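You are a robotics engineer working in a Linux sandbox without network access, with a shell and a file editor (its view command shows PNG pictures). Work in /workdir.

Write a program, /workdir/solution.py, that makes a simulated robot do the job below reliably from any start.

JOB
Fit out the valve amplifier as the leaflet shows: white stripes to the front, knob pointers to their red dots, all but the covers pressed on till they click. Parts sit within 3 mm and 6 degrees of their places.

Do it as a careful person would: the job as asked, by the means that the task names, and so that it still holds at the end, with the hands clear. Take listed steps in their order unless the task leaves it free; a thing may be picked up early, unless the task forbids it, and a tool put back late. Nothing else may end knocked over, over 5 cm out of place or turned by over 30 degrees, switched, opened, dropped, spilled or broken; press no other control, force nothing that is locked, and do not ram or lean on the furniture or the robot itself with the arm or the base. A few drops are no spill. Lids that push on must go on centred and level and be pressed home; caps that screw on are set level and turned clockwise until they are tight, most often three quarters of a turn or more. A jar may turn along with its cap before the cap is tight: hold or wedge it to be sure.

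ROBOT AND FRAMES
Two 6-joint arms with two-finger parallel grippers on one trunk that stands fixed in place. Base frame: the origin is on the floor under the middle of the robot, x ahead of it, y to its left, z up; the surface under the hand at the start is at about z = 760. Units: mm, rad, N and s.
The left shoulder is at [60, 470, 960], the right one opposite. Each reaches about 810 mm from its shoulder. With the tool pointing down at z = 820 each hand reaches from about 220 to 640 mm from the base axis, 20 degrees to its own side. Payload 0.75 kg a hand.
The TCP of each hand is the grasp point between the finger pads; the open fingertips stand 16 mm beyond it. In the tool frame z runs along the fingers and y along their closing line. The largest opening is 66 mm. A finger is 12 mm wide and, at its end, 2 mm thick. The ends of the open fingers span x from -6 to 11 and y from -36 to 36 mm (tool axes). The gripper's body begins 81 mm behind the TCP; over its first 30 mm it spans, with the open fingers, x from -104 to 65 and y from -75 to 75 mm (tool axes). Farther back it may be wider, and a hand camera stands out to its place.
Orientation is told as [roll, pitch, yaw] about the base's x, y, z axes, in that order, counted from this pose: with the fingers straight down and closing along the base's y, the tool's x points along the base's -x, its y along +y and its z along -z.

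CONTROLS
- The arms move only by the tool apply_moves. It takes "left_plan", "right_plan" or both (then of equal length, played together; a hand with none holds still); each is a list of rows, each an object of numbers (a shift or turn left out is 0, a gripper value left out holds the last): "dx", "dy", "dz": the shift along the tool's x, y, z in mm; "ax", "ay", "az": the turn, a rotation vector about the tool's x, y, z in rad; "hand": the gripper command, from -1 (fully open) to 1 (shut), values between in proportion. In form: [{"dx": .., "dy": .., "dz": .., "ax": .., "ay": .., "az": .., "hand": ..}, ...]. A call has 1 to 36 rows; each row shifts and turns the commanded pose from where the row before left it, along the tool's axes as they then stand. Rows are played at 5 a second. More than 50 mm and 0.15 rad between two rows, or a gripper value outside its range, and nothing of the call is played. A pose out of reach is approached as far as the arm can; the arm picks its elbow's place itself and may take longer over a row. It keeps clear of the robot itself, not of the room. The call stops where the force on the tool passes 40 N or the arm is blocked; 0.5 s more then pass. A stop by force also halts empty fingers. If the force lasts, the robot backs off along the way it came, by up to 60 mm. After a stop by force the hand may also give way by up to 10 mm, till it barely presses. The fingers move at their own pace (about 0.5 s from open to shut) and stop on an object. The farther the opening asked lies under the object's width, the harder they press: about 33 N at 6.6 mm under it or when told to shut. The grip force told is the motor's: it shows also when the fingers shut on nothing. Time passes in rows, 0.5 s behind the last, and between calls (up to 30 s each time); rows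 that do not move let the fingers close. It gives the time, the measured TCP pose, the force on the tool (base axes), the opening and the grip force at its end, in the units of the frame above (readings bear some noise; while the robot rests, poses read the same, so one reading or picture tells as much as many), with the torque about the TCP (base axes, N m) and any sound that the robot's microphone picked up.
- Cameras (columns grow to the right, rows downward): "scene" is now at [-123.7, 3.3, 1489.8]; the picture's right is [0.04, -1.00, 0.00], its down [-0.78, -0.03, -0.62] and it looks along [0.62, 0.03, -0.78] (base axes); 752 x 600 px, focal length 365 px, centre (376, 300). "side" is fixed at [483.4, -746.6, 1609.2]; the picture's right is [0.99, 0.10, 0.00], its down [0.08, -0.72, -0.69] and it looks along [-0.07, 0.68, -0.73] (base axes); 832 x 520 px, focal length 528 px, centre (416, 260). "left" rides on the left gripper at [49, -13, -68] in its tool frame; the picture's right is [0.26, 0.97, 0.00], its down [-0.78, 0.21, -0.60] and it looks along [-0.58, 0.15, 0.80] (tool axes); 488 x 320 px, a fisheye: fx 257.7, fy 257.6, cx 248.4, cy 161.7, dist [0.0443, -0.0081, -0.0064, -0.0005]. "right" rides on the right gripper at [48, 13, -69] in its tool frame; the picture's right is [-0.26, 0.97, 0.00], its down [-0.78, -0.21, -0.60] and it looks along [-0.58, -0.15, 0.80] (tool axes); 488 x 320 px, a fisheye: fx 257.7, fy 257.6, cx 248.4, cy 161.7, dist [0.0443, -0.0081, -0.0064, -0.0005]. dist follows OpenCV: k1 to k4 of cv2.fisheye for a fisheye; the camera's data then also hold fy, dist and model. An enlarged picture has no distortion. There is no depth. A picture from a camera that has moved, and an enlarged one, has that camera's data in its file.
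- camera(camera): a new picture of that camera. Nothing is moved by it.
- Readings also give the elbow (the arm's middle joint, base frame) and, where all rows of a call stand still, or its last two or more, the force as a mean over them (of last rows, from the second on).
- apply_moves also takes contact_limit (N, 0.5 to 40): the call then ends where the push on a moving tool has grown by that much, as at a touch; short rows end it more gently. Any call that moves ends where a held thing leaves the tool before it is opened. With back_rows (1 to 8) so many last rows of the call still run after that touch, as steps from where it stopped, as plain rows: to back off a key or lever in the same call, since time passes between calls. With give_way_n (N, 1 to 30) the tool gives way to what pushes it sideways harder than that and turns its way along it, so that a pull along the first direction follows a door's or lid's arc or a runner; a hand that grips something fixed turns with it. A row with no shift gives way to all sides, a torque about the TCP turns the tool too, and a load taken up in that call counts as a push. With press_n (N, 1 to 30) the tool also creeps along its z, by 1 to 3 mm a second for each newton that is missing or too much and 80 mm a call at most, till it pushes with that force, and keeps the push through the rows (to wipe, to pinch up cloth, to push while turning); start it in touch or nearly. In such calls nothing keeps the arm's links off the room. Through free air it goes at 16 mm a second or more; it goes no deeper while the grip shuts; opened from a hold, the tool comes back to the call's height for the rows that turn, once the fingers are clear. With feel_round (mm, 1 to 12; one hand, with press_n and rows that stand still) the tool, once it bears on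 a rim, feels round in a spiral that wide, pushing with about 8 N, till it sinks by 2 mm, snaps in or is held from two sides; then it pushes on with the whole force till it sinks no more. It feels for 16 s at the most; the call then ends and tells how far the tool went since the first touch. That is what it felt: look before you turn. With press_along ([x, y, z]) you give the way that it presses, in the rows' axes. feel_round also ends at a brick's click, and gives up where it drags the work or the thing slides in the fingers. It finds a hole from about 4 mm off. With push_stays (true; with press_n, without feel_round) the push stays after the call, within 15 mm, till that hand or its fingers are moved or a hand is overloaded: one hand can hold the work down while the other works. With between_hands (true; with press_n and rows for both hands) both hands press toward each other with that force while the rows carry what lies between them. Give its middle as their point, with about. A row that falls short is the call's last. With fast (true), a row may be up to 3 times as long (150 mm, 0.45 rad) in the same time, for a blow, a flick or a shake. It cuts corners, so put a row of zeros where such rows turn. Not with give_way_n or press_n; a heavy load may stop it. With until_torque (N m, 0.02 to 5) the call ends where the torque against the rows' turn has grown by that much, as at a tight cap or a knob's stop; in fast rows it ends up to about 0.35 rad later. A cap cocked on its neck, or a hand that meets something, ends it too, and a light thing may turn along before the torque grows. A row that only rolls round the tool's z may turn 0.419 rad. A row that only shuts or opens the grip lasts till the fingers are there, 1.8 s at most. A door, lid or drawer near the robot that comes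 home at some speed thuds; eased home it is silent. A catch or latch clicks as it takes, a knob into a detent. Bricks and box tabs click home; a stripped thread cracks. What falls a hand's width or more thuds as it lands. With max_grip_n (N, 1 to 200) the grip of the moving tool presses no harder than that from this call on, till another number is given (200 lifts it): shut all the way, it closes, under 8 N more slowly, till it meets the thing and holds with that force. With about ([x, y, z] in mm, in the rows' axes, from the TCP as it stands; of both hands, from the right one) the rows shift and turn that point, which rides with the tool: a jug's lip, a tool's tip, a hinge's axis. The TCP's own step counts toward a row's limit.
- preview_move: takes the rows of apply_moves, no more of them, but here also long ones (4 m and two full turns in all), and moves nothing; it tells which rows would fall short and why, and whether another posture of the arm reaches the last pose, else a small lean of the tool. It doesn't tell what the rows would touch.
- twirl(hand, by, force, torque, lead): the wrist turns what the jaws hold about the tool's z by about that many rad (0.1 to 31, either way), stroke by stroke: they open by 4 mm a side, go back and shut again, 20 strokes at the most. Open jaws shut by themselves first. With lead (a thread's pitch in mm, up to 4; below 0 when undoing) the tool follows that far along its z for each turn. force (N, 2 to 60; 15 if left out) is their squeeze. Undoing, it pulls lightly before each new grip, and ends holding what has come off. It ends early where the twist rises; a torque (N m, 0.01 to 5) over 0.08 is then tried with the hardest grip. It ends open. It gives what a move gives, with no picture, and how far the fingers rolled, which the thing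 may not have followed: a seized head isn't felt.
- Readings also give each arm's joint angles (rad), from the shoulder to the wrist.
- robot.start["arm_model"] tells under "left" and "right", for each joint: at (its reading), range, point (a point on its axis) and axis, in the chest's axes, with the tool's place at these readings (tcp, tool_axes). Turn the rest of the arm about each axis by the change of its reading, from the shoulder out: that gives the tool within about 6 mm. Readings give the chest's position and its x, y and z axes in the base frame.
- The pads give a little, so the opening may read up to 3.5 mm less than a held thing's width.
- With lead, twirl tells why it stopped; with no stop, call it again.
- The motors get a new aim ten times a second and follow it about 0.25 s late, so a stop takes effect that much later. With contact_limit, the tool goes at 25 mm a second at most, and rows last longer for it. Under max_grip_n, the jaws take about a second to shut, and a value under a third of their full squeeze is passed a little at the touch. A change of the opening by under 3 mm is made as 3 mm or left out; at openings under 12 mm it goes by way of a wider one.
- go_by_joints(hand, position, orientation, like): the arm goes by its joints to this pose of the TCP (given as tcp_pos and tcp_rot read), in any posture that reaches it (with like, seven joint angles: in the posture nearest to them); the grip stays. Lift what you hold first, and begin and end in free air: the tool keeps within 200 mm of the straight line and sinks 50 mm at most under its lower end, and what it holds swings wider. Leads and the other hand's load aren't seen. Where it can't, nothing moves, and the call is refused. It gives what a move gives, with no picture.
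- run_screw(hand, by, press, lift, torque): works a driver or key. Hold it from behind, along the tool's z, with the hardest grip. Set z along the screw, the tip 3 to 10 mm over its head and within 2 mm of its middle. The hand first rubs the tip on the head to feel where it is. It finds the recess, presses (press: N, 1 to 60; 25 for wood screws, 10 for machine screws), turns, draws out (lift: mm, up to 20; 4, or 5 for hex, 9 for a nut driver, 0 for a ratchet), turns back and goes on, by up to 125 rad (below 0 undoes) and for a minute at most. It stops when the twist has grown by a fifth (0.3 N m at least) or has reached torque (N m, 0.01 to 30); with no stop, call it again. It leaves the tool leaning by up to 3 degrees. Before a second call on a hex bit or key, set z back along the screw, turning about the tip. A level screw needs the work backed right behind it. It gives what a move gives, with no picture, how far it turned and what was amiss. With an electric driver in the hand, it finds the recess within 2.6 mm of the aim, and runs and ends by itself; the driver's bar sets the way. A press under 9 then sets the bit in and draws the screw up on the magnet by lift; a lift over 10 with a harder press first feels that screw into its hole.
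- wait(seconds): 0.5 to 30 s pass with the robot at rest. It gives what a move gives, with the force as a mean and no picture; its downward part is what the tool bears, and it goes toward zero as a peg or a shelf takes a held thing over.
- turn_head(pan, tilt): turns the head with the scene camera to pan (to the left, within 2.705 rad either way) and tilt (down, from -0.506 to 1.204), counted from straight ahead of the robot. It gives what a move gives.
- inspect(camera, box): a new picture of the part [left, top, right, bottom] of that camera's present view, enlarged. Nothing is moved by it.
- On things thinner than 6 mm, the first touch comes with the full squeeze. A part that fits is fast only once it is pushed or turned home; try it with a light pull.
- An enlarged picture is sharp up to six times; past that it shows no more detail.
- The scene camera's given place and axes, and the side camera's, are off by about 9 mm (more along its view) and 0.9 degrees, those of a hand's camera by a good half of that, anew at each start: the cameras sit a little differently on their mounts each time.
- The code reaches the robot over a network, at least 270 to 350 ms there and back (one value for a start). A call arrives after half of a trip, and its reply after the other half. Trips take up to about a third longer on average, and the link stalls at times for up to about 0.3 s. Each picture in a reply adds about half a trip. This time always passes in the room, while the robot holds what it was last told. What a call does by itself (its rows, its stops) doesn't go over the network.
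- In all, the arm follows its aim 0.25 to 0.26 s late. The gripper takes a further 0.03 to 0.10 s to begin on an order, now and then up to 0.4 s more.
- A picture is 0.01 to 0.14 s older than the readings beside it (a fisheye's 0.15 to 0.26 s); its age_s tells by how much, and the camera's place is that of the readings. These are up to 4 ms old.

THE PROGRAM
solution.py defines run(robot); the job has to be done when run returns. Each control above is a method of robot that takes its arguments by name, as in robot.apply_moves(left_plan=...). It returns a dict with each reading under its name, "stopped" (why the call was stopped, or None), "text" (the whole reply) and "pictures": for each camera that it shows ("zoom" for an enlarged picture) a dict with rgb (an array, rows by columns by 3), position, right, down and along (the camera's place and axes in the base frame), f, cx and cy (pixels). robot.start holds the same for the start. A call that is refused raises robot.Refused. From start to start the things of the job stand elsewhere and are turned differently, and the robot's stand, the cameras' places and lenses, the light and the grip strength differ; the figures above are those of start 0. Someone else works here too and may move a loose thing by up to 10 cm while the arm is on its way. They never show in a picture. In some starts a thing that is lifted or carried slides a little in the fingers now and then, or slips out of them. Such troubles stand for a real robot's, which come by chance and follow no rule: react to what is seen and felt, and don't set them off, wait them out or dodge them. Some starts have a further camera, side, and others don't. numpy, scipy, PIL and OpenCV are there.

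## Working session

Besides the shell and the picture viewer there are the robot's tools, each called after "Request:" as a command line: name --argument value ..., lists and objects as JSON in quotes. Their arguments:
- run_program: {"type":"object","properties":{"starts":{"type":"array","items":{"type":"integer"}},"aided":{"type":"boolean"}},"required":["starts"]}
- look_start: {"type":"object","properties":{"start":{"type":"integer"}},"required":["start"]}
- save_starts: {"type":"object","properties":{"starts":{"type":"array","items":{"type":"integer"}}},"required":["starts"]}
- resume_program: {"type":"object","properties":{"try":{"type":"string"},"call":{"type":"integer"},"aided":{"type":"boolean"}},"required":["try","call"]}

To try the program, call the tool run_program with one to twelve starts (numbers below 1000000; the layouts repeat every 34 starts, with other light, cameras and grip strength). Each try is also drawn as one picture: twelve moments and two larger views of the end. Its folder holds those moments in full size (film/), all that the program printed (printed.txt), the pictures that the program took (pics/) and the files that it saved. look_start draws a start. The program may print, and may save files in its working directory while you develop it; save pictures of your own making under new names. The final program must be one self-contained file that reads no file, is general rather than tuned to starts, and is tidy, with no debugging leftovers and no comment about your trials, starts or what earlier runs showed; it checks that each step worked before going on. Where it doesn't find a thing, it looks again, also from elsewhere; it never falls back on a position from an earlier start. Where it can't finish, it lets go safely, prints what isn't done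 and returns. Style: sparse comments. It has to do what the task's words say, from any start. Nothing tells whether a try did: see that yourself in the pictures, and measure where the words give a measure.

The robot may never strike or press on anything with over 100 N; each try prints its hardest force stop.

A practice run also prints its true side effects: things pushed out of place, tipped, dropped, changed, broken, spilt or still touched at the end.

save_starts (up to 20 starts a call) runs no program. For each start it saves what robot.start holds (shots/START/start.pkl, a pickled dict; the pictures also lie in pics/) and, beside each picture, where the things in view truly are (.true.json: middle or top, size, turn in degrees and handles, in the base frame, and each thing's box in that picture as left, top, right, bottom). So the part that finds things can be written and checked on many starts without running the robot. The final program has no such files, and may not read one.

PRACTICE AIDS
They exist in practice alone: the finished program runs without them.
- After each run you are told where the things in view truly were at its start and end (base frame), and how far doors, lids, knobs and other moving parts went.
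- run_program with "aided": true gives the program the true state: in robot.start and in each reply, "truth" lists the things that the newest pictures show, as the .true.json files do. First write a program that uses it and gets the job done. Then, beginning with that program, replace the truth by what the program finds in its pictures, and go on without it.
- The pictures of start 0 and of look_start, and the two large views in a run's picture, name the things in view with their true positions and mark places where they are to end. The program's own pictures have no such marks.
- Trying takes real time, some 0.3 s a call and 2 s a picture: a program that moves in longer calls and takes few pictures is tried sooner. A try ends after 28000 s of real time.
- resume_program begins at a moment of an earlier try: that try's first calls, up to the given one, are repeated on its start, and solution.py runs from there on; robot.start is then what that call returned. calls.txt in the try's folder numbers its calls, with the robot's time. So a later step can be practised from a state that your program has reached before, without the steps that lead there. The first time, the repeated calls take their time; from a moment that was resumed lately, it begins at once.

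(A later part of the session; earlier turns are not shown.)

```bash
        self.arms, self.slot, self.kind, self.solids, self.eye, self.rng = arms, slot, slot.kind, solids, eye, rng
        count = 5000
        middle = (arms[0].base[1, 3] + arms[1].base[1, 3]) / 2
        self.aloft = shift(*rng.uniform([-70, middle - 130, 170], [70, middle + 130, 310], (count, 3)).T)
        self.aloft[:, :3, :3] = Rotation.from_quat(rng.normal(size=(count, 4))).as_matrix()
        self.aloft = self.aloft @ shift(z=-self.kind.length / 2)
        self.endings = {}

    def other(self, arm):
        return self.arms[arm is self.arms[0]]

    def seat_costs(self, arm, tools):
        kind, slot = self.kind, self.slot
        costs = access_costs(arm, tools, slot.entry + 18, opening_for(kind, "place"), self.solids, MAT_Z)
        costs += (2 if kind is COVER else 4) * np.arccos(np.clip(-tools[:, 2, 2], -1, 1)) ** 2
        open_ = costs < np.inf
        if open_.any():
            front = slot.pose[:3, 3] + (kind.radius + 1) * circle(PI + np.array([-0.9, -0.2, 0.2, 0.9])) + 15 * Z
            costs[open_] += 4 * hidden_by_hand(tools[open_], 2 * kind.radius, front, self.eye).mean(1)
        return costs

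    def place_costs(self, arm, grasps):
        """The cost of each grasp for each of the ways that the part may sit."""
        tools = (seat_poses(self.slot) @ grasps[:, None]).reshape(-1, 4, 4)
        _, first, same = np.unique(tools.reshape(-1, 16).round(2) + 0.0, axis=0, return_index=True, return_inverse=True)
        return self.seat_costs(arm, tools[first])[same.ravel()].reshape(len(grasps), -1)

    def ending(self, arm):
        if arm not in self.endings:
            poses, costs = all_grasps(self.kind)
            self.endings[arm] = Grasps(poses, costs + self.place_costs(arm, poses).min(1))
        return self.endings[arm]

    def meeting(self, giver, held, taker, grasp):
        """A pose of the part in the air at which both hands can hold it."""
        hands, costs = [], self.aloft[:, 2, 3] / 100
        for arm, tool in ((giver, held), (taker, grasp)):
            near, far = (arm.joints_for(self.aloft @ tool @ shift(z=-back)) for back in (0, STAND_OFF))
            costs = costs + awkwardness(near) + awkwardness(far) + 0.25 * abs(near[:, 3]) + 0.1 * abs(near[:, 5])
            costs[abs(near - far).max(1) > 0.6] = np.inf
            hands.append((arm, near, far))
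        best = np.argsort(costs)[:60]
        best = best[costs[best] < np.inf]
        for arm, near, far in hands:
            for q in (near, far):
                if len(best):
                    best = best[clearance(arm, q[best], FULL_OPENING, self.solids, limit=26) > 25]
        for i in best:
            if clearance(taker, hands[1][1][[i]], FULL_OPENING, arm_solids(giver, hands[0][1][i]), limit=31)[0] > 30:
                return self.aloft[i]
        return None

    def direct(self, arm, start):
        costs = start.costs + self.place_costs(arm, start.poses).min(1)
        return Plan(costs.min(), arm, [start.poses[costs.argmin()]], None)

    def relay(self, arm, start, handovers):
        hands = [arm, self.other(arm)] * 2
        size = 80 if handovers == 1 else 25
        layers = [shortlist(start, size, self.rng),
                  *(shortlist(all_grasps(self.kind), 150, self.rng) for _ in range(handovers - 1)),
                  shortlist(self.ending(hands[handovers]), size if len(start.costs) > 1 or handovers > 1 else 2000, self.rng)]
        if len(layers[-1].costs):
            links = [hands_cost(self.kind, a.poses, b.poses) for a, b in zip(layers, layers[1:])]
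            for _ in range(40):
                cost, chain = cheapest_chain(layers, links)
                if cost == np.inf:
                    break
                grasps = [layer.poses[i] for layer, i in zip(layers, chain)]
                for k in reversed(range(handovers)):
                    meeting = self.meeting(hands[k], grasps[k], hands[k + 1], grasps[k + 1])
                    if meeting is None:
                        links[k][chain[k], chain[k + 1]] = np.inf
                        break
                else:
                    return Plan(cost, arm, grasps, meeting)
        return Plan(np.inf, arm, [], None)

    def plan(self, starts, keyed):
        """starts holds, for each arm, the grasps that it may begin with."""
        starts = {arm: start for arm, start in starts.items() if len(start.costs)}
        best = Plan(np.inf, None, [], None)
        for handovers in range(0 if keyed else 1, 4):
            for arm, start in starts.items():
                if best.cost > start.costs.min() + handovers * (HANDOVER_COST + 1):
                    plan = self.relay(arm, start, handovers) if handovers else self.direct(arm, start)
                    best = plan if plan.cost < best.cost else best
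        return best if best.cost < np.inf else None

    def showing(self, arm, held):
        """A posture in which the scene camera sees the side of the held part where its mark should be."""
        height, normal = (self.kind.length + 1, Z) if self.kind is KNOB else (19, X)
        spots = apply(self.aloft, height * Z + (9 if self.kind is KNOB else 16) * circle(np.array([-0.5, -0.2, 0, 0.2, 0.5])))
        facing = (unit(self.eye - spots[:, 2]) * (self.aloft[:, :3, :3] @ normal)).sum(1)
        q = arm.joints_for(self.aloft @ held)
        costs = awkwardness(q) + 0.5 * abs(q - arm.q).max(1) + np.where(facing > 0.6, -4 * facing, np.inf)
        best = np.argsort(costs)[:120]
        costs = costs[best] + 6 * hidden_by_hand(self.aloft[best] @ held, 2 * self.kind.radius, spots[best], self.eye).mean(1)
        costs[clearance(arm, q[best], FULL_OPENING, self.solids, limit=36) < 35] = np.inf
        return q[best[costs.argmin()]] if costs.min() < np.inf else None


def joint_line(arm, a, b, stride=32.0):
    poses = arm.pose_at(np.linspace(a, b, 9))
    length = norm(np.diff(poses[:, :3, 3], axis=0)).sum()
    swing = sum(norm(nudge_of(step)[3:]) for step in inverse(poses[:-1]) @ poses[1:])
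    return np.linspace(a, b, int(max(length / stride, swing / 12.5, abs(b - a).max() / 0.13)) + 2)[1:]


def route(arm, goal, opening, solids, load):
    """Joint angles that lead up, across and down to the goal, as low as is safe; None if there is no such way."""
    def gaps(q):
        return clearance(arm, q, opening, solids, load=load, limit=17)

    def column(q):
        path = arm.joints_for(shift(z=np.arange(0, 281, 20)) @ arm.pose_at(q))
        path[0] = q
        free = gaps(path)
        sound = (joint_margin(path) > -0.1) & (free > min(free[0] - 1.5, 6))
        sound[1:] &= abs(np.diff(path, axis=0)).max(1) < 0.4
        top = np.argmin(np.r_[True, sound[1:], False])
        return path, np.flatnonzero(free[:top] > min(16, free[:top].max() - 1))

    (rise, exits), (fall, entries) = column(arm.q), column(goal)
    pairs = sorted(((i, j) for i in exits for j in entries), key=lambda pair: sum(pair) + max(pair))
    raised = np.array([(arm.q[0] + goal[0]) / 2, -0.35, 1.45, *(arm.q[3:] + goal[3:]) / 2])
    for vias in ([], [raised], [np.r_[arm.q[0], raised[1:3], arm.q[3:]], np.r_[goal[0], raised[1:3], goal[3:]]]):
        for i, j in pairs:
            corners = [rise[i], *vias, fall[j]]
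            across = np.concatenate([joint_line(arm, a, b) for a, b in zip(corners, corners[1:])])
            free = gaps(np.r_[rise[[i]], (np.r_[rise[[i]], across[:-1]] + across) / 2, across])
            if free.min() > min(16, free[0] - 1, free[-1] - 1):
                return np.concatenate([rise[1:i + 1], rise[[i] * (i > 0)], across, fall[[j] * (j > 0)], fall[:j][::-1]])
    return None


E
cat > src/g_rig.py <<'E'
# ---------------------------------------------------------------- moving and looking

TABLE_Z = 760.0
PARK = np.array([-0.1, -0.45, 1.9, 0, 1.55, 0])
# Azimuth, tilt and spin of the tool, and its distance from the chassis.
CALIBRATION_VIEWS = ((0, 0.15, 0, 200), (0.6, 0.45, -0.3, 150), (0.2, 0.5, -1.5, 150), (-0.3, 0.75, -2.6, 170),
                     (-0.6, 0.6, -0.6, 130), (-0.7, 0.3, 0.4, 130), (-0.1, 0.5, 1.5, 130), (0, 0.6, 0, 200))


class Setback(Exception):
    """A step did not work out; the part is tried again."""


class Rig:
    """The robot, with its arms and cameras calibrated against the chassis."""

    def __init__(self, robot):
        self.robot = robot
        self.arms = [Arm(name, robot.start) for name in ("left", "right")]
        self.rng = np.random.default_rng(1)
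        self.loose, self.fitted, self.rings = [], [], []
        self.scene = None
        self.clicked = False

    def other(self, arm):
        return self.arms[arm is self.arms[0]]

    def things(self, but=None):
        return CHASSIS + self.rings + [s for part in self.loose + self.fitted if part is not but for s in part.solids()]

    def obstacles(self, but=None):
        return self.things(but) + BEYOND_WORK_AREA

    def take(self, reply):
        for arm in self.arms:
            arm.read(reply)
        heard = [line for line in reply["text"].splitlines() if line.startswith("heard")]
        self.clicked |= any("snap" in line or "click" in line for line in heard)
        return reply

    def play(self, arm, rows, **options):
        """Plays the rows and tells whether they ran to their end."""
        for first in range(0, len(rows), 36):
            reply = self.take(self.robot.apply_moves(**{arm.name + "_plan": rows[first:first + 36]}, **options))
            if reply["stopped"]:
                arm.aim = arm.q
                return False
        return True

    def follow(self, arm, path, free=True, **options):
        before = arm.q if len(path) < 3 else path[-3]
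        done = self.play(arm, arm.rows(arm.aims_along(path)), **options)
        if done and free:
            self.note_servo(arm, before, path)  #dbg
            arm.learn_lag(before)
        return done

    def glide(self, arm, pose, stride=8.0, **options):
        start = arm.pose
        way = nudge_of(inverse(start) @ pose)
        count = int(max(norm(way[:3]) / stride, norm(way[3:]) / 6)) + 2
        path = arm.joints_for(np.array([start @ nudge(way * (i + 1) / count) for i in range(count)]))
        if abs(np.diff(np.r_[[arm.q], path], axis=0)).max() > 0.6:
            raise Setback("the wrist cannot follow")
        return self.follow(arm, path, **options)

    def settle(self, arm, pose, point=np.zeros(3), within=0.8, weights=(1, 1, 0.5), tries=3):
        """Repeats a short move until this point of the tool is where it should be."""
        for _ in range(tries):
            if norm((apply(arm.pose, point) - apply(pose, point)) * weights) < within:
                break
            self.glide(arm, pose)
        self.say("settled", _, apply(arm.pose, point) - apply(pose, point))  #dbg

    def grip(self, arm, opening):
        self.play(arm, [{"hand": float(1 - 2 * opening / FULL_OPENING)}])

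    def body(self, arm):
        load = arm.part.kind.solids(arm.pose @ arm.hold) if arm.part else []
        return gripper_solids(arm.pose, arm.width + 2) + arm_solids(arm, arm.q) + load

    def travel(self, arm, q):
        load = [s.surface(9) for s in arm.part.kind.solids(arm.hold)] if arm.part else [np.zeros((0, 3))]
        path = route(arm, q, arm.width + 2, self.obstacles() + self.body(self.other(arm)), np.concatenate(load))
        if path is None:
            raise Setback("no free way")
        if not self.follow(arm, path) or abs(arm.q - q).max() > 0.15:
            raise Setback("the arm was stopped on its way")

    def park(self, arm):
        if abs(arm.q - PARK).max() > 0.1:
            self.travel(arm, PARK)

    def look(self, arm=None, at=None, size=None):
        """A picture from this arm's camera or else the scene camera; enlarged if a place and a size are given."""
        lens, name = (arm.lens, arm.name) if arm else (self.scene, "scene")
        if arm:
            lens.pose = arm.pose @ arm.mount
        if at is None:
            picture = self.robot.camera(camera=name)["pictures"][name]
        else:
            half = min(size / 2 / norm(at - lens.pose[:3, 3]) * lens.focal[0], lens.size[1] / 2)
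            half = half * (np.ones(2) if arm else lens.size / lens.size[1])
            middle = np.clip(lens.project(at), half, lens.size - half)
            box = [int(edge) for edge in np.r_[middle - half, middle + half]]
            picture = self.robot.inspect(camera=name, box=box)["pictures"]["zoom"]
        view = View(picture)
        view.pose, view.camera = lens.pose, name
        for each in self.arms:
            hand = gripper_solids(each.pose, each.width + 2)
            view.robot += hand[:1] if each is arm else hand + arm_solids(each, each.q)
        self.note_view(view, picture)  #dbg
        return view

    def start_up(self):
        for arm in self.arms:
            arm.aim = arm.aims_along([PARK])[0]
            pose = arm.shoulder @ arm.links(arm.aim)[-1]
            angles = Rotation.from_matrix(pose[:3, :3] @ TOOL_DOWN).as_euler("xyz")
            self.take(self.robot.go_by_joints(hand=arm.name, position=pose[:3, 3].tolist(), orientation=angles.tolist(),
                                              like=np.insert(arm.aim, 2, 0).tolist()))
        to_chassis = self.find_chassis()
        for arm in self.arms:
            arm.base = to_chassis @ arm.shoulder
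        for arm in self.arms:
            self.calibrate_arm(arm)

    def find_chassis(self):
        """Locates the scene camera and returns the rough pose of the robot's base."""
        for pan in (0.0, 0.3, -0.3):
            self.take(self.robot.turn_head(pan=pan, tilt=0.9))
            self.scene = View(self.robot.camera(camera="scene")["pictures"]["scene"])
            ahead = np.array([430, 600 * pan, TABLE_Z + SOCKET_Z])
            match = match_sockets(socket_candidates(self.look(None, ahead, 450), ahead, (200, 290)), 1000)
            if match is None:
                continue
            model, spots = (points[:, :2] @ [1, 1j] for points in match)
            yaw = np.angle(np.vdot(model - model.mean(), spots - spots.mean()))
            origin = spots.mean() - np.exp(1j * yaw) * model.mean()
            to_chassis = inverse(shift(origin.real, origin.imag, TABLE_Z) @ turn(2, yaw))
            self.scene.pose = to_chassis @ self.scene.told
            view = self.look(None, SOCKET_Z * Z, 220)
            if locate_camera(view):
                self.scene.pose = view.pose
                return to_chassis
        raise Setback("the amplifier was not found")

    def calibrate_arm(self, arm):
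        base, mount, sightings = arm.base, arm.mount, []
        outward = turn(2, np.arctan2(-base[1, 3], -base[0, 3])) @ turn(1, -np.arange(0, 0.7, 0.05))
        for azimuth, tilt, spin, distance in CALIBRATION_VIEWS:
            tools = outward @ turn(2, azimuth * arm.side) @ turn(1, PI - tilt) @ turn(2, spin * arm.side)
            sight = (tools @ arm.mount)[:, :3, :3] @ unit(np.array([0, -0.25, 1]))
            distances = np.maximum(distance, 110 / np.maximum(-sight[:, 2:], 0.3))
            postures = arm.joints_for(moved(tools, SOCKET_Z * Z - sight * distances))
            postures = postures[joint_margin(postures) > 0]
            if len(postures) and self.follow(arm, joint_line(arm, arm.q, postures[0])):
                view = self.look(arm)
                if marks := locate_camera(view):
                    sightings.append((arm.q, view, *marks))
                    calibrate(arm, sightings, base, mount)
        self.follow(arm, joint_line(arm, arm.q, PARK))
        self.say("cal", len(sightings), calibrate(arm, sightings, base, mount))  #dbg
        if len(sightings) < 4:
            raise Setback(f"the {arm.name} camera did not see the amplifier")

    def viewpoint(self, arm, eye, target):
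        along = unit(target - eye)
        right = unit(np.cross(along, Y))
        cameras = frame(np.c_[right, np.cross(along, right), along], eye) @ turn(2, np.arange(48) * PI / 24) @ turn(0, -0.2)
        q = arm.joints_for(cameras @ inverse(arm.mount))
        costs = abs(q[:, 3]) + 0.4 * abs(q[:, 5]) + awkwardness(q)
        costs[clearance(arm, q, arm.width, self.obstacles(), floor=110, limit=31) < 30] = np.inf
        return q[costs.argmin()] if costs.min() < np.inf else None

    def look_around(self, arm, target, eyes):
        views = []
        self.park(self.other(arm))
        for eye in eyes:
            q = self.viewpoint(arm, target + np.multiply(eye, [1, arm.side, 1]), target)
            if q is not None:
                self.travel(arm, q)
                if arm.width < FULL_OPENING - 4:
                    self.grip(arm, FULL_OPENING)
                views.append(self.look(arm))
        self.park(arm)
        return views


E
cat > src/h_job.py <<'E'
# ---------------------------------------------------------------- the job

SURVEY_EYES = ((-60, 150, 280), (120, 20, 300), (0, 0, 310), (90, -150, 280), (-130, -120, 270))
PAD = shift(PAD_X, 0, 8)


class Job(Rig):
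    def survey_views(self):
        for arm in self.arms:
            self.park(arm)
        views = [self.look(None, np.array([10, y, 30.0]), 360) for y in (330, 0, -300)]
        for arm in self.arms:
            views += self.look_around(arm, np.array([0, 280 * arm.side, 20.0]), SURVEY_EYES)
        return views

    def measure(self, part, cameras, axes, spread):
        """Fits the part to new pictures; cameras maps each arm (None: the scene) to how far it may be off."""
        views = []
        for arm, slack in cameras.items():
            views.append(self.look(arm, part.centre, 0.6 * part.kind.length + 60 if arm else 200))
            views[-1].slack = slack
        solids = self.things(part)
        for wider in (1, 2.5):
            fit = fit_edges(part.kind, part.pose, views, solids, axes, wider * np.array(spread))
            self.note_fit(part, fit, views)  #dbg
            if fit.share > 0.3:
                return adopt_fit(part, fit, solids)
        return None

    def holding(self, arm, kind):
        return abs(arm.width + 1.5 - 2 * kind.radius) < 3.5 or kind is RECTIFIER and 26 < arm.width < 36

    def check_hold(self, arm):
        """Measures how the part lies in the hand; tells whether its mark was seen."""
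        part = arm.part
        if not self.holding(arm, part.kind):
            raise Setback("the part slipped out")
        part.pose = arm.pose @ arm.hold
        marked = self.measure(part, {arm: 1.0, None: 0.2}, arm.pose @ PAD, (2, 1.5, 2, 2, 5, 2))
        if marked is None:
            raise Setback("the part is not where the hand took it")
        arm.hold = inverse(arm.pose) @ part.pose
        return marked

    def pick(self, arm, part, grasp):
        solids = self.obstacles(part)
        purpose = min(("pick", "tight pick"), key=lambda each: pick_costs(arm, part, grasp[None], solids, each)[0])
        tool = part.pose @ grasp
        top = max(solid.surface(6)[:, 2].max() for solid in part.solids())
        up = way_out(tool)
        self.park(self.other(arm))
        self.grip(arm, opening_for(part.kind, purpose))
        self.travel(arm, arm.joints_for(moved(tool, up * max(35, top - tool[2, 3] + 28))))
        before = part.pose
        spread = (3, 3, 1, 1, 1, 5) if part.upright else (3, 3, 1, 3, 3, 6)
        if self.measure(part, {arm: 0.1, None: 2.0}, shift(*part.centre), spread) is None:
            raise Setback("the part is no longer there")
        change = axis_change(part.kind, before, part.pose)
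        if norm((change @ tool - tool)[:3, 3]) > 6:
            self.say("moved", (change @ tool - tool)[:3, 3])  #dbg
            return
        tool = change @ tool
        self.glide(arm, moved(tool, up * max(12, top - tool[2, 3] + 19)))
        self.glide(arm, tool, 6, contact_limit=22)
        self.say("pick", purpose, nudge_of(inverse(tool) @ arm.pose))  #dbg
        if norm((arm.pose - tool)[:3, 3]) < 5:
            self.settle(arm, tool, within=1.3, tries=2)
            self.grip(arm, 0)
        self.say("width", arm.width)  #dbg
        if not self.holding(arm, part.kind):
            self.grip(arm, opening_for(part.kind, purpose))
            self.glide(arm, moved(arm.pose, 45 * up))
            raise Setback("the grasp failed")
        self.loose.remove(part)
        arm.part, arm.hold = part, centred(part.kind, inverse(arm.pose) @ part.pose)
        self.glide(arm, moved(arm.pose, 30 * Z), 6)
        self.check_hold(arm)

    def hand_over(self, giver, grasp, meeting):
        part, taker = giver.part, self.other(giver)
        opening = opening_for(part.kind, "handover")
        self.park(taker)
        self.travel(giver, giver.joints_for(meeting @ inverse(giver.hold)))
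        self.grip(taker, opening)
        self.travel(taker, taker.joints_for(meeting @ grasp @ shift(z=-STAND_OFF)))
        part.pose = giver.pose @ giver.hold
        if not self.holding(giver, part.kind):
            raise Setback("the part slipped out")
        if self.measure(part, {taker: 0.1, giver: 1.5, None: 1.5}, giver.pose @ PAD, (2, 2, 2, 2, 5, 2)) is None:
            raise Setback("the part is not where the hand took it")
        giver.hold = inverse(giver.pose) @ part.pose
        tool = axis_change(part.kind, meeting, part.pose) @ meeting @ grasp
        self.glide(taker, tool @ shift(z=-28))
        self.glide(taker, tool, 6, contact_limit=22)
        self.say("meet", nudge_of(inverse(tool) @ taker.pose))  #dbg
        if norm((taker.pose - tool)[:3, 3]) < 7:
            self.settle(taker, tool, within=1.3, weights=1, tries=2)
            self.grip(taker, 0)
        self.say("widths", giver.width, taker.width)  #dbg
        keeper, leaver = (taker, giver) if self.holding(taker, part.kind) else (giver, taker)
        hold = centred(part.kind, inverse(keeper.pose) @ giver.pose @ giver.hold)
        keeper.part, keeper.hold, leaver.part = part, hold, None
        self.grip(leaver, opening)
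        self.glide(leaver, leaver.pose @ shift(z=-STAND_OFF))
        self.park(leaver)
        self.check_hold(keeper)

    def press(self, arm, forces):
        """Pushes the held part straight down with growing force until it clicks."""
        start, trim = arm.pose, 0
        for force in forces:
            q = arm.joints_for(shift(z=arm.pose[2, 3] - start[2, 3]) @ start)
            trim = trim + 0.6 * (q - arm.q)
            strain = arm.strain(q, arm.hold[:3, 3], -force * Z)
            arm.heading = np.clip(strain / 0.003, -1, 1)
            aim = q + trim + strain - arm.lag(q, arm.heading)
            done = self.play(arm, arm.rows(np.linspace(arm.aim, aim, 4)[1:]) + [{}, {}])
            self.note_press(arm, force, start)  #dbg
            if self.clicked or not done or norm((arm.pose - start)[:2, 3]) > 5:
                break
        arm.heading = np.zeros(6)
        self.play(arm, arm.rows(np.linspace(arm.aim, arm.q - arm.lag(arm.q, 0), 4)[1:]))

    def place(self, arm, slot, seat):
        """Lowers the held part into its slot and presses it home; tells whether it is in."""
        def tool(height):
            return shift(z=height) @ seat @ inverse(arm.hold)

        def height():
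            return (arm.pose @ arm.hold)[2, 3] - seat[2, 3]

        part = arm.part
        self.park(self.other(arm))
        self.travel(arm, arm.joints_for(tool(slot.entry + 16)))
        self.clicked = False
        for attempt in range(8):
            if attempt % 2 == 0:
                self.check_hold(arm)
                if joint_margin(arm.joints_for(tool(slot.entry))) < -0.05 or not part.keyed:
                    return False
            self.glide(arm, tool(slot.entry + 6), 5)
            self.glide(arm, tool(slot.entry + 3))
            self.settle(arm, tool(slot.entry + 2.5), arm.hold[:3, 3], weights=(1, 1, 0.2))
            self.glide(arm, tool(slot.entry - 4.5), 2.5, free=False)
            self.say("probe", attempt, nudge_of(inverse(shift(z=slot.entry) @ seat) @ arm.pose @ arm.hold), arm.force)  #dbg
            if height() < slot.entry - 2.7:
                break
            self.glide(arm, tool(slot.entry + 12), 5)
        else:
            return False
        self.glide(arm, tool(1), 4, free=False, contact_limit=20)
        self.say("down", nudge_of(inverse(seat) @ arm.pose @ arm.hold), arm.force)  #dbg
        if not self.clicked:
            self.press(arm, (4,) if part.kind is COVER else (7, 14, 20, 26, 32))
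        self.grip(arm, opening_for(part.kind, "place"))
        arm.part, part.pose = None, seat
        self.fitted.append(part)
        self.glide(arm, moved(arm.pose, max(30, seat[2, 3] + part.kind.length - arm.pose[2, 3] + 28) * Z))
        self.say("PLACED", part.kind.name, self.clicked)  #dbg
        return True

    def choose(self, slot, last_slot):
        """The loose parts of the slot's kind, those first that suit it best."""
        planners = [Planner(self.arms, each, self.obstacles(), self.scene.pose[:3, 3], self.rng) for each in (slot, last_slot)]
        ranked = []
        for part in self.loose:
            if part.kind is slot.kind:
                starts = {arm: start for arm in self.arms if len((start := pick_options(arm, part, self.obstacles(part))).costs)}
                if starts:
                    here, there = (min(min(planner.direct(arm, start).cost, start.costs.min() + 8) for arm, start in starts.items())
                                   for planner in planners)
                    ranked.append((here - 0.8 * there + 3 * part.failures, part, starts))
        for _, part, starts in sorted(ranked, key=lambda entry: entry[0]):
            if plan := planners[0].plan(starts, part.keyed):
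                return part, plan, planners[0]
        raise Setback("no such part is within reach")

    def fit_slot(self, slot, last_slot):
        while not any(arm.part for arm in self.arms):
            part, plan, planner = self.choose(slot, last_slot)
            self.note_plan(part, plan)  #dbg
            self.pick(plan.arm, part, plan.grasps[0])
        for _ in range(7):
            arm = next(arm for arm in self.arms if arm.part)
            for _ in range(3):
                if not part.keyed and (q := planner.showing(arm, inverse(arm.hold))) is not None:
                    self.travel(arm, q)
                    self.check_hold(arm)
            held = inverse(arm.hold)[None]
            plan = planner.plan({arm: Grasps(held, np.zeros(1))}, part.keyed)
            if plan is None:
                raise Setback("no way to its place")
            self.note_plan(part, plan)  #dbg
            if plan.meeting is not None:
                self.hand_over(arm, plan.grasps[1], plan.meeting)
            elif self.place(arm, slot, seat_poses(slot)[planner.place_costs(arm, held).argmin()]):
                return
        raise Setback("it would not go in")


def axis_change(kind, before, after):
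    """The least motion that takes a part from one pose to another, ignoring a round part's spin."""
    if kind is COVER:
        return after @ inverse(before)
    swing = Rotation.from_rotvec(np.cross(before[:3, 2], after[:3, 2])).as_matrix()
    return frame(swing, after[:3, 3] - swing @ before[:3, 3])


def centred(kind, hold):
    """The pose that a part takes in the tool's frame as the fingers shut on it."""
    pivot = apply(hold, apply(inverse(hold), PAD[:3, 3]) * Z)
    if kind is COVER:
        face = hold[:3, abs(hold[1, :3]).argmax()]
        swing = np.cross(face * np.sign(face[1]), Y)
    else:
        swing = np.cross(hold[:3, 2], unit(hold[:3, 2] * [1, 0, 1]))
    return shift(*pivot * [1, 0, 1]) @ nudge(np.r_[0, 0, 0, 100 * swing]) @ shift(*-pivot) @ hold


E
cat > dev/debug.py <<'E'
import pickle,time,traceback
np.set_printoptions(suppress=True,linewidth=200)
def from_truth(views,truth,W):
    K={k.name:k for k in(COVER,CAPACITOR,RECTIFIER,POWER,DRIVER,KNOB,SHIELD)};parts=[];A=[];B=[]
    truth=[t for t in truth if t['name'] in K]
    for t in sorted(truth,key=lambda t:(t['tilt']>30,t['size'][2])):
        k=K[t['name']];c=apply(W,t['centre'])
        if A:
            w=1/(norm(np.array(A)-c)+50)**2;c=c+w@(np.array(B)-A)/w.sum()*[1,1,0]
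        vs=[v for v in views if v.inside(v.project(c),15) and (v.dist is None or norm(v.pose[:3,3]-c)<520)];S=CHASSIS+[s for p in parts for s in p.solids()]
        if t['tilt']<30:
            f=fit_edges(k,shift(*c)@turn(2,np.radians(t['yaw']))@shift(z=-k.length/2),vs,S,shift(*c),np.array([4,4,1,1,1,3.]))
        else:
            fs=[fit_edges(k,shift(*c)@turn(2,h)@turn(1,np.radians(t['tilt']))@shift(z=-k.length/2),vs[:4],S,shift(*c),np.array([2,2,1,2,2,12.])) for h in np.arange(16)*PI/8]
            f=max(fs,key=lambda f:f.share);f=fit_edges(k,f.pose,vs,S,shift(*c),np.array([2,2,1,3,3,5.]))
        p=Part(k,f.pose);adopt_fit(p,f,S);p.share=f.share;p.truth=t;parts.append(p)
        if t['tilt']<30:A.append(apply(W,t['centre']));B.append(p.centre)
    return parts
class Spy:
    def __init__(s,robot,job):s.r=robot;s.job=job;s.start=robot.start;s.Refused=robot.Refused;s.last=robot.start;s.truth=robot.start.get('truth')
    def __getattr__(s,n):
        def f(**k):
            r=getattr(s.r,n)(**k)
            if 't' in r:s.last=r
            if r.get('truth'):s.truth=r['truth']
            if n in('apply_moves','go_by_joints'):
                ex=[l for l in r['text'].split('\n') if not l.startswith(('t:','left_','right_','chest','head','stops so far'))]
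                if ex:s.job.say('TEXT',*ex)
            return r
        return f
class Debug(Job):
    def __init__(s,robot):
        s.f=open('notes.txt','w');s.log=[];s.fits=[];s.servo=[];s.presses=[];s.extra={};s.t0=time.process_time()
        super().__init__(Spy(robot,s))
    def say(s,*a):
        print(' '.join(f"[{s.robot.last['t']:.0f}|{time.process_time()-s.t0:.0f}] {' '.join(str(np.round(x,2 if np.size(x)==1 else 1) if isinstance(x,(np.ndarray,float,np.floating)) else x) for x in a)}".split()),file=s.f,flush=True)
    def note_view(s,v,pic):
        pic=dict(pic);pic['jpg']=cv2.imencode('.jpg',pic.pop('rgb'),[cv2.IMWRITE_JPEG_QUALITY,96,cv2.IMWRITE_JPEG_SAMPLING_FACTOR,cv2.IMWRITE_JPEG_SAMPLING_FACTOR_444])[1];v.n=len(s.log)
        s.log.append(dict(cam=v.camera,tag=[f.name for f in traceback.extract_stack()[-6:-2]],t=s.robot.last['t'],pic=pic,pose=v.pose,tools=[b.pose for b in s.arms],qs=[b.q for b in s.arms],widths=[b.width for b in s.arms],truth=s.robot.truth))
    def note_fit(s,part,fit,views):
        m=''
        if part.kind not in(COVER,SHIELD) and fit.count:
            sc,w=mark_contrast(part.kind,fit,s.things(part));m=f'mark {(sc.argmax()+180)%360-180} {sc.max():.2f}'
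        s.say(' fit',len(s.fits),nudge_of(inverse(part.pose)@fit.pose),fit.share,fit.count,m,*[norm((p-fit.pose)[:3,3]) for p in fit.by_view.values()])
        s.fits.append(dict(kind=part.kind.name,start=part.pose,pose=fit.pose,views=[v.n for v in views],slack=[v.slack for v in views],by={v.n:p for v,p in fit.by_view.items()},others=[(p.kind.name,p.pose) for p in s.loose+s.fitted if p is not part]))
    def note_servo(s,a,before,path):
        s.servo.append(dict(arm=a.name,q=a.q,aim=a.aim,heading=a.heading,before=before,goal=path[-1],bias=a.bias.copy(),n=len(path),load=a.part and a.part.kind.name,F=a.force,T=s.robot.last[a.name+'_ft_torque']))
    def note_press(s,a,force,start):
        s.presses.append(dict(arm=a.name,q=a.q,aim=a.aim,heading=a.heading,bias=a.bias.copy(),force=force,F=a.force,T=s.robot.last[a.name+'_ft_torque'],hold=a.hold,start=start,pose=a.pose))
        s.say('  press',force,(a.pose-start)[:3,3],nudge_of(a.pose@inverse(start))[3:],'F',a.force)
    def note_plan(s,part,plan):
        s.say('PLAN',part.kind.name,part.centre,'up' if part.upright else 'lying',part.keyed,plan.arm.name,plan.cost,*[f'h{apply(g,PAD[:3,3])[2]:.0f}/t{np.degrees(np.arccos(np.clip(-g[2,2],-1,1))):.0f}' for g in plan.grasps])
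    def truthW(s):
        o=np.mean([a.base[:3,3]-a.shoulder[:3,3] for a in s.arms],0);return shift(o[0],o[1],-760)
    def save(s):
        pickle.dump(dict(log=s.log,fits=s.fits,servo=s.servo,presses=s.presses,W=s.truthW(),arms=[(a.base,a.offsets,a.mount) for a in s.arms],truth=s.robot.start.get('truth'),**s.extra),open('log.pkl','wb'))
E
cat > dev/e6.py <<'E'
def run(robot):
    s=Debug(robot)
    try:
        s.start_up();s.look();th=s.robot.truth;views=s.survey_views();s.loose=from_truth(views,th,s.truthW())
        s.extra['parts']=[(p.kind.name,p.pose,p.keyed,p.share,p.truth) for p in s.loose]
        for step in STEPS:
            for slot in step:
                try:s.fit_slot(slot,step[-1])
                except Setback as e:
                    s.say('SETBACK',slot.kind.name,e)
                    if any(a.part for a in s.arms):return
    except Exception:s.say(traceback.format_exc());raise
    finally:s.save()
E
cat > dev/lib.py <<'E'
import glob,pickle,sys,os,time
for f in sorted(glob.glob('/workdir/src/*.py'))+['/workdir/dev/debug.py']: exec(compile(open(f).read(),f,'exec'))
np.set_printoptions(precision=2,suppress=True,linewidth=200)
KINDS_BY={k.name:k for k in(COVER,CAPACITOR,RECTIFIER,POWER,DRIVER,KNOB,SHIELD)}
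START0=pickle.load(open('/workdir/shots/0/start.pkl','rb'))
class Entry(dict):
    def __missing__(e,k):
        assert k=='v',k
        if 'jpg' in e['pic']:e['pic']['rgb']=cv2.imdecode(e['pic']['jpg'],1)
        v=e['v']=View(e['pic']);v.pose=e['pose'];v.camera=e['cam']
        for a,T,w,q in zip(e['A'],e['tools'],e['widths'],e['qs']):
            h=gripper_solids(T,w+2);v.robot+=h[:1] if a.name==e['cam'] else h+arm_solids(a,q)
        return v
def load(run):
    D=pickle.load(open(f'/workdir/runs/{run}/log.pkl','rb'));D['A']=[Arm(n,START0) for n in('left','right')]
    for a,x in zip(D['A'],D['arms']):a.base,a.offsets,a.mount=x;a.q=a.aim=PARK
    D['log']=[Entry(e,A=D['A']) for e in D['log']]
    return D
def survey_of(D):return [e['v'] for e in D['log'] if e['tag']=='survey' or 'survey_views' in e['tag']]
def sheet(ims,n,name,w=None):
    if w:ims=[cv2.resize(i,(w,int(w*i.shape[0]/i.shape[1])),interpolation=cv2.INTER_AREA) for i in ims]
    H=max(i.shape[0] for i in ims);W=max(i.shape[1] for i in ims)
    ims=[np.pad(i,((0,H-i.shape[0]),(0,W-i.shape[1]),(0,0))) for i in ims];ims+=[ims[0]*0]*(-len(ims)%n)
    cv2.imwrite('/workdir/v/'+name,np.vstack([np.hstack(ims[i:i+n]) for i in range(0,len(ims),n)])[:,:,::-1].clip(0,255).astype('u1'))
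def overlay(v,items,solids=[],crop=None,out=400):
    im=v.rgb;o=np.zeros(2);k=1
    if crop is not None:
        c,size=crop;uv=v.project(c);h=size/2/norm(c-v.pose[:3,3])*v.focal[0];o=uv-h;k=out/2/h
        im=cv2.warpAffine(im,np.array([[k,0,-o[0]*k],[0,k,-o[1]*k]]),(out,out),flags=cv2.INTER_CUBIC)
    im=np.ascontiguousarray(im.clip(0,255).astype('u1'))
    for kind,pose in items:
        p=apply(pose,kind.outline(apply(inverse(pose),v.pose[:3,3]))[0]);p=p[in_sight(v,p,solids)]
        for u in (v.project(p)-o)*k:cv2.circle(im,tuple(int(x*8) for x in u),6,(0,255,0),-1,cv2.LINE_AA,3)
    return im
E
cat > dev/fake.py <<'E'
exec(open('/workdir/dev/lib.py').read())
class FakeRobot:
    start=START0
    class Refused(Exception):pass
class Fake(Debug):
    """ideal kinematic robot for planner tests"""
    verbose=True
    def __init__(s,D,parts):
        super().__init__(FakeRobot);s.f=sys.stdout if s.verbose else open('/dev/null','w');s.arms=D['A'];s.loose=parts;s.scene=survey_of(D)[0];s.robot.last=dict(START0);s.stat=[]
    def say(s,*a):
        if a[0] in('PLAN','SETBACK','PLACED'):super().say(*a)
    def note_servo(s,*a):pass
    def follow(s,arm,path,free=True,**k):
        s.robot.last['t']+=len(arm.rows(path))*.2+.9;arm.q=path[-1];return True
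    def grip(s,arm,o):arm.width=o or 2*s.kind.radius-2
    def measure(s,part,*a):
        if not part.keyed and any(x.part for x in s.arms):part.keyed=True;part.pose=part.pose@turn(2,s.rng.uniform(-1,1))
        return True
    def press(s,*a):s.clicked=True
    def hand_over(s,*a):s.stat[-1]+='h';super().hand_over(*a)
    def place(s,arm,slot,seat):s.stat[-1]+=arm.name[0].upper()+str(int(round(np.degrees(np.arccos(np.clip(-arm.hold[2,2],-1,1))))));return super().place(arm,slot,seat)
    def go(s):
        for step in STEPS:
            for slot in step:
                s.kind=slot.kind;s.stat.append('')
                try:s.fit_slot(slot,step[-1])
                except Setback as e:
                    s.say('SETBACK',slot.kind.name,e);s.stat[-1]+='!'+str(e)
                    for a in s.arms:a.part=None;a.q=a.aim=PARK
            s.stat.append('|')
E
cat > /tmp/a.py <<'E'
exec(open('/workdir/dev/fake.py').read())
os.chdir('/tmp')
D=load('010_start31');vs=survey_of(D);t=time.time()
parts=from_truth(vs,D['truth'],shift(-380,-75,-760));print(time.time()-t)
for p in parts:print(p.kind.name,p.centre+[380,75,760]-p.truth['centre'],round(p.share,2),p.keyed,p.upright)
sheet([overlay(v,[(p.kind,p.pose) for p in parts]) for v in vs[3:]],3,'s.png')
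f=Fake(D,parts);f.go();print(*f.stat)
E
python3 /tmp/a.py
```

```text
4.458052158355713
amplifier knob [-2.3  -0.4   1.31] 0.51 True True
amplifier knob [-2.33  0.25  1.21] 0.54 True True
amplifier knob [-1.86  0.18  1.09] 0.57 True True
transformer cover [-2.58  0.11  0.08] 0.55 True True
transformer cover [-2.36  0.55  0.03] 0.59 True True
driver valve [-3.01 -1.15 -0.33] 0.29 True True
capacitor [-2.72 -1.1   0.02] 0.37 True True
power valve [-2.74 -0.98  0.35] 0.3 True True
power valve [-3.45 -0.66 -0.29] 0.35 True True
power valve [-3.2  -1.86  0.49] 0.36 True True
power valve [-2.5  -0.61 -0.44] 0.35 True True
rectifier valve [-2.55 -1.06  1.45] 0.41 True True
driver valve [-3.63 -1.25  2.05] 0.4 True False
capacitor [-2.98 -2.03  0.65] 0.39 True False
valve shield [-1.98 -0.1   2.24] 0.48 True False
valve shield [-1.21 -0.21  0.89] 0.46 True False
[0|0] PLAN transformer cover [ 68.6 -356.4 32. ] up True right 11.21 h34/t30 h33/t45Traceback (most recent call last):
  File "/tmp/a.py", line 7, in <module>
    f=Fake(D,parts);f.go();print(*f.stat)
                    ~~~~^^
  File "<string>", line 26, in go
  File "/workdir/src/h_job.py", line 182, in fit_slot
    self.pick(plan.arm, part, plan.grasps[0])
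    ~~~~~~~~~^^^^^^^^^^^^^^^^^^^^^^^^^^^^^^^^
  File "/workdir/src/h_job.py", line 53, in pick
    self.travel(arm, arm.joints_for(moved(tool, up * max(35, top - tool[2, 3] + 28))))
    ~~~~~~~~~~~^^^^^^^^^^^^^^^^^^^^^^^^^^^^^^^^^^^^^^^^^^^^^^^^^^^^^^^^^^^^^^^^^^^^^^^
  File "/workdir/src/g_rig.py", line 84, in travel
    path = route(arm, q, arm.width + 2, self.obstacles() + self.body(self.other(arm)), np.concatenate(load))
  File "/workdir/src/f_plan.py", line 302, in route
    return np.concatenate([rise[1:i + 1], rise[[i] * (i > 0)], across, fall[[j] * (j > 0)], fall[:j][::-1]])
                                               ~~~~^~~~~~~~~
TypeError: can't multiply sequence by non-int of type 'numpy.bool'
```

```bash
cd /workdir && sed -i 's/for i in exits for j in entries)/for i in exits.tolist() for j in entries.tolist())/' src/f_plan.py && python3 /tmp/a.py | tail -n +18
```

```text
[0|0] PLAN transformer cover [ 68.6 -356.4 32. ] up True right 11.21 h34/t30 h33/t45
[10|1] PLAN transformer cover [ 68.6 -356.4 62. ] up True right 10.36 h34/t30 h33/t45
[29|1] PLAN transformer cover [ -44.6 -182.4 175. ] up True left 3.4 h33/t45
[45|1] PLACED transformer cover True
[45|1] PLAN transformer cover [ 83.4 -231.9 32.1] up True right 0.19 h34/t15
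[63|1] PLAN transformer cover [ 83.4 -231.9 62.1] up True right 0.14 h34/t15
[78|1] PLACED transformer cover True
[78|2] PLAN capacitor [124.3 346.9 41. ] up True left 0.61 h53/t15
[92|2] PLAN capacitor [124.3 346.9 71. ] up True left 0.39 h53/t15
[105|2] PLACED capacitor True
[105|4] PLAN capacitor [-20. 347. 23.6] lying True left 11.95 h54/t105 h19/t75 h53/t0
[116|4] PLAN capacitor [-20. 347. 53.6] lying True left 13.54 h54/t105 h20/t90 h53/t0
[140|4] PLAN capacitor [-49. 38.2 196. ] lying True right 5.7 h20/t90 h53/t0
[166|5] PLAN capacitor [ -58.9 -135.2 175.7] up True left 0.0 h53/t0
[180|5] PLACED capacitor True
[180|6] PLAN rectifier valve [111.5 203.9 58.4] up True left 0.0 h63/t0
[194|6] PLAN rectifier valve [111.5 203.9 88.4] up True left 0.0 h63/t0
[207|6] PLACED rectifier valve True
[207|10] PLAN power valve [-64.7 365. 51.3] up True left 0.22 h53/t0
[219|10] PLAN power valve [-64.7 365. 81.3] up True left 0.22 h53/t0
[234|10] PLACED power valve True
[234|13] PLAN power valve [117.5 275.4 50.6] up True left 0.0 h53/t0
[247|13] PLAN power valve [117.5 275.4 80.6] up True left 0.0 h53/t0
[260|13] PLACED power valve True
[260|16] PLAN power valve [ 15.8 212.1 51.5] up True left 0.0 h53/t0
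[273|16] PLAN power valve [ 15.8 212.1 81.5] up True left 0.0 h53/t0
[285|16] PLACED power valve True
[285|17] PLAN power valve [ 22.5 284.3 50.7] up True left 0.0 h53/t0
[295|17] PLAN power valve [ 22.5 284.3 80.7] up True left 0.0 h53/t0
[307|18] PLACED power valve True
[307|19] PLAN driver valve [ 30. 355.8 38.7] up True left 0.0 h44/t0
[317|19] PLAN driver valve [ 30. 355.8 68.7] up True left 0.0 h44/t0
[331|19] PLACED driver valve True
[331|20] PLAN driver valve [-69.6 187.8 25.1] lying True left 8.13 h20/t105 h44/t30
[343|20] PLAN driver valve [-69.6 187.8 55.1] lying True left 7.63 h20/t105 h44/t30
[366|20] PLAN driver valve [ 30.1 -164.7 170.8] lying True right 1.37 h44/t30
[381|20] PLACED driver valve True
[381|22] PLAN amplifier knob [ -92.3 -303.8 17.2] up True left 10.86 h11/t45
[400|22] PLAN amplifier knob [ -92.3 -303.8 47.2] up True left 6.76 h11/t45
[414|22] PLACED amplifier knob True
[414|23] PLAN amplifier knob [ -86.9 -371.8 17.1] up True right 12.06 h11/t45
[430|23] PLAN amplifier knob [ -86.9 -371.8 47.1] up True right 7.94 h11/t45
[447|24] PLACED amplifier knob True
[447|24] PLAN amplifier knob [ -82.3 -217.4 17.3] up True right 4.18 h12/t15
[460|24] PLAN amplifier knob [ -82.3 -217.4 47.3] up True right 2.78 h12/t15
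[476|24] PLACED amplifier knob True
[476|27] PLAN valve shield [ 15. -187.1 28.2] lying True right 5.56 h14/t120 h42/t0
[490|28] PLAN valve shield [ 15. -187.1 58.2] lying True right 5.35 h14/t120 h42/t0
[510|28] PLAN valve shield [-19.8 -80.6 191.6] lying True left 0.0 h42/t0
[525|28] PLACED valve shield True
[525|29] PLAN valve shield [ -25.2 -360.2 26.9] lying True right 4.32 h55/t45
[540|29] PLAN valve shield [ -25.2 -360.2 56.9] lying True right 3.89 h55/t45
[561|30] PLACED valve shield True
hL45 R15 | L15 hhL0 | L0 | L0 L0 L0 L0 | L0 hR30 | L45 R45 R15 | hL0 R45 |
```

```bash
cd /workdir && cat src/*.py dev/debug.py dev/e6.py > solution.py && python3 -c "import solution"
```

```text
(no output)
```

Request:
run_program --starts '[32,10,3]' --aided true

```text
start 32: the program ran to its end; ended at 260 s after 136 calls; force stops 0; side effects: amp cell1 is still touched; picture: runs/011_start32/film.png
truly, at the start (base frame, mm): transformer cover middle [481.0, -155.0, 792.0], turned -92.0 degrees; transformer cover middle [492.0, -278.0, 792.0], turned 157.0 degrees; power valve middle [295.0, 443.0, 811.0], turned -93.0 degrees; power valve middle [386.0, 366.0, 811.0], turned -93.0 degrees; power valve middle [382.0, 294.0, 811.0], turned -93.0 degrees; power valve middle [481.0, 361.0, 811.0], turned -93.0 degrees; driver valve middle [287.0, 299.0, 799.0], turned -93.0 degrees; driver valve middle [390.0, 438.0, 799.0], turned -93.0 degrees; rectifier valve middle [477.0, 289.0, 817.0], turned -93.0 degrees; capacitor middle [436.0, 444.0, 783.0], turned -79.0 degrees; capacitor middle [432.0, 350.0, 783.0], turned 96.0 degrees; valve shield middle [405.0, -181.0, 786.0], turned -47.0 degrees; valve shield middle [381.0, -309.0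, 786.0], turned -125.0 degrees; amplifier knob middle [298.0, -159.0, 776.0], turned -99.0 degrees; amplifier knob middle [294.0, -204.0, 776.0], turned -92.0 degrees; amplifier knob middle [292.0, -274.0, 776.0], turned -92.0 degrees
truly, at the end (base frame, mm): transformer cover middle [447.0, 179.0, 828.0], turned 0.0 degrees; transformer cover middle [462.0, -274.0, 792.0], turned 157.0 degrees; power valve middle [295.0, 443.0, 811.0], turned -93.0 degrees; power valve middle [386.0, 366.0, 811.0], turned -93.0 degrees; power valve middle [382.0, 294.0, 811.0], turned -93.0 degrees; power valve middle [481.0, 361.0, 811.0], turned -93.0 degrees; driver valve middle [287.0, 299.0, 799.0], turned -93.0 degrees; driver valve middle [390.0, 438.0, 799.0], turned -93.0 degrees; rectifier valve middle [477.0, 289.0, 817.0], turned -93.0 degrees; capacitor middle [436.0, 444.0, 783.0], turned -80.0 degrees; capacitor middle [347.0, 17.0, 942.0], turned 103.0 degrees; valve shield middle [407.0, -179.0, 787.0], turned 38.0 degrees; valve shield middle [377.0, -306.0, 786.0], turned 145.0 degrees; amplifier knob middle [298.0, -159.0, 776.0], turned -99.0 degrees; amplifier knob middle [294.0, -204.0, 776.0], turned -92.0 degrees; amplifier knob middle [292.0, -274.0, 776.0], turned -92.0 degrees

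start 10: the program ran to its end; ended at 269 s after 138 calls; force stops 0; side effects: amp power0 on the floor; amp cell1 is still touched; picture: runs/011_start10/film.png
truly, at the start (base frame, mm): transformer cover middle [587.0, -231.0, 792.0], turned -101.0 degrees; transformer cover middle [566.0, -339.0, 792.0], turned -101.0 degrees; power valve middle [414.0, 376.0, 811.0], turned -88.0 degrees; power valve middle [511.0, 307.0, 811.0], turned -88.0 degrees; power valve middle [467.0, 246.0, 783.0], turned 163.0 degrees; power valve middle [606.0, 310.0, 811.0], turned -88.0 degrees; driver valve middle [425.0, 249.0, 799.0], turned -158.0 degrees; driver valve middle [509.0, 379.0, 799.0], turned -88.0 degrees; rectifier valve middle [608.0, 238.0, 817.0], turned -88.0 degrees; capacitor middle [416.0, 304.0, 801.0], turned -88.0 degrees; capacitor middle [611.0, 398.0, 803.0], turned -156.0 degrees; valve shield middle [513.0, -186.0, 786.0], turned 73.0 degrees; valve shield middle [475.0, -374.0, 786.0], turned -3.0 degrees; amplifier knob middle [409.0, -181.0, 776.0], turned -101.0 degrees; amplifier knob middle [395.0, -250.0, 776.0], turned -101.0 degrees; amplifier knob middle [382.0, -318.0, 776.0], turned -101.0 degrees
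truly, at the end (base frame, mm): transformer cover middle [547.0, -78.0, 828.0], turned -180.0 degrees; transformer cover middle [547.0, 128.0, 828.0], turned -1.0 degrees; power valve middle [-280.0, -939.0, 15.0], turned 177.0 degrees; power valve middle [393.0, 250.0, 783.0], turned -6.0 degrees; power valve middle [350.0, 197.0, 781.0], turned 161.0 degrees; power valve middle [492.0, 200.0, 779.0], turned 48.0 degrees; driver valve middle [335.0, 259.0, 799.0], turned -153.0 degrees; driver valve middle [364.0, 298.0, 783.0], turned 173.0 degrees; rectifier valve middle [430.0, 179.0, 778.0], turned 96.0 degrees; capacitor middle [171.0, -55.0, 61.0], turned -131.0 degrees; capacitor middle [549.0, 116.0, 1067.0], turned -48.0 degrees; valve shield middle [520.0, -162.0, 787.0], turned 72.0 degrees; valve shield middle [480.0, -375.0, 786.0], turned -8.0 degrees; amplifier knob middle [409.0, -181.0, 776.0], turned -101.0 degrees; amplifier knob middle [395.0, -250.0, 776.0], turned -101.0 degrees; amplifier knob middle [382.0, -318.0, 776.0], turned -101.0 degrees

start 3: the program ran to its end; ended at 874 s after 561 calls; force stops 0; side effects: amp left tipped; amp power1 is still touched; amp cell0 is still touched; amp left does not stay where it was left; amp power1 does not stay where it was left; picture: runs/011_start3/film.png
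truly, at the start (base frame, mm): transformer cover middle [474.0, -333.0, 792.0], turned -105.0 degrees; transformer cover middle [474.0, -424.0, 792.0], turned -89.0 degrees; power valve middle [286.0, 266.0, 811.0], turned -87.0 degrees; power valve middle [368.0, 190.0, 811.0], turned -65.0 degrees; power valve middle [387.0, 126.0, 811.0], turned -87.0 degrees; power valve middle [479.0, 202.0, 811.0], turned -87.0 degrees; driver valve middle [292.0, 122.0, 799.0], turned -87.0 degrees; driver valve middle [381.0, 270.0, 799.0], turned -87.0 degrees; rectifier valve middle [482.0, 130.0, 817.0], turned -87.0 degrees; capacitor middle [259.0, 171.0, 783.0], turned -132.0 degrees; capacitor middle [505.0, 280.0, 783.0], turned -160.0 degrees; valve shield middle [387.0, -263.0, 786.0], turned -110.0 degrees; valve shield middle [366.0, -483.0, 786.0], turned 0.0 degrees; amplifier knob middle [287.0, -301.0, 776.0], turned -89.0 degrees; amplifier knob middle [270.0, -351.0, 776.0], turned -66.0 degrees; amplifier knob middle [289.0, -441.0, 776.0], turned -89.0 degrees
truly, at the end (base frame, mm): transformer cover middle [447.0, 27.0, 828.0], turned 91.0 degrees; transformer cover middle [446.0, -179.0, 828.0], turned 0.0 degrees; power valve middle [380.0, -44.0, 847.0], turned -91.0 degrees; power valve middle [385.0, 36.0, 900.0], turned 20.0 degrees; power valve middle [380.0, -168.0, 847.0], turned -90.0 degrees; power valve middle [380.0, -106.0, 849.0], turned -88.0 degrees; driver valve middle [214.0, 72.0, 775.0], turned -177.0 degrees; driver valve middle [548.0, -50.0, 775.0], turned -45.0 degrees; rectifier valve middle [447.0, -75.0, 853.0], turned -92.0 degrees; capacitor middle [188.0, 22.0, 769.0], turned -175.0 degrees; capacitor middle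 [784.0, 0.0, 775.0], turned -26.0 degrees; valve shield middle [387.0, -263.0, 786.0], turned -110.0 degrees; valve shield middle [366.0, -483.0, 786.0], turned 0.0 degrees; amplifier knob middle [287.0, -301.0, 776.0], turned -89.0 degrees; amplifier knob middle [270.0, -351.0, 776.0], turned -66.0 degrees; amplifier knob middle [289.0, -441.0, 776.0], turned -89.0 degrees
```

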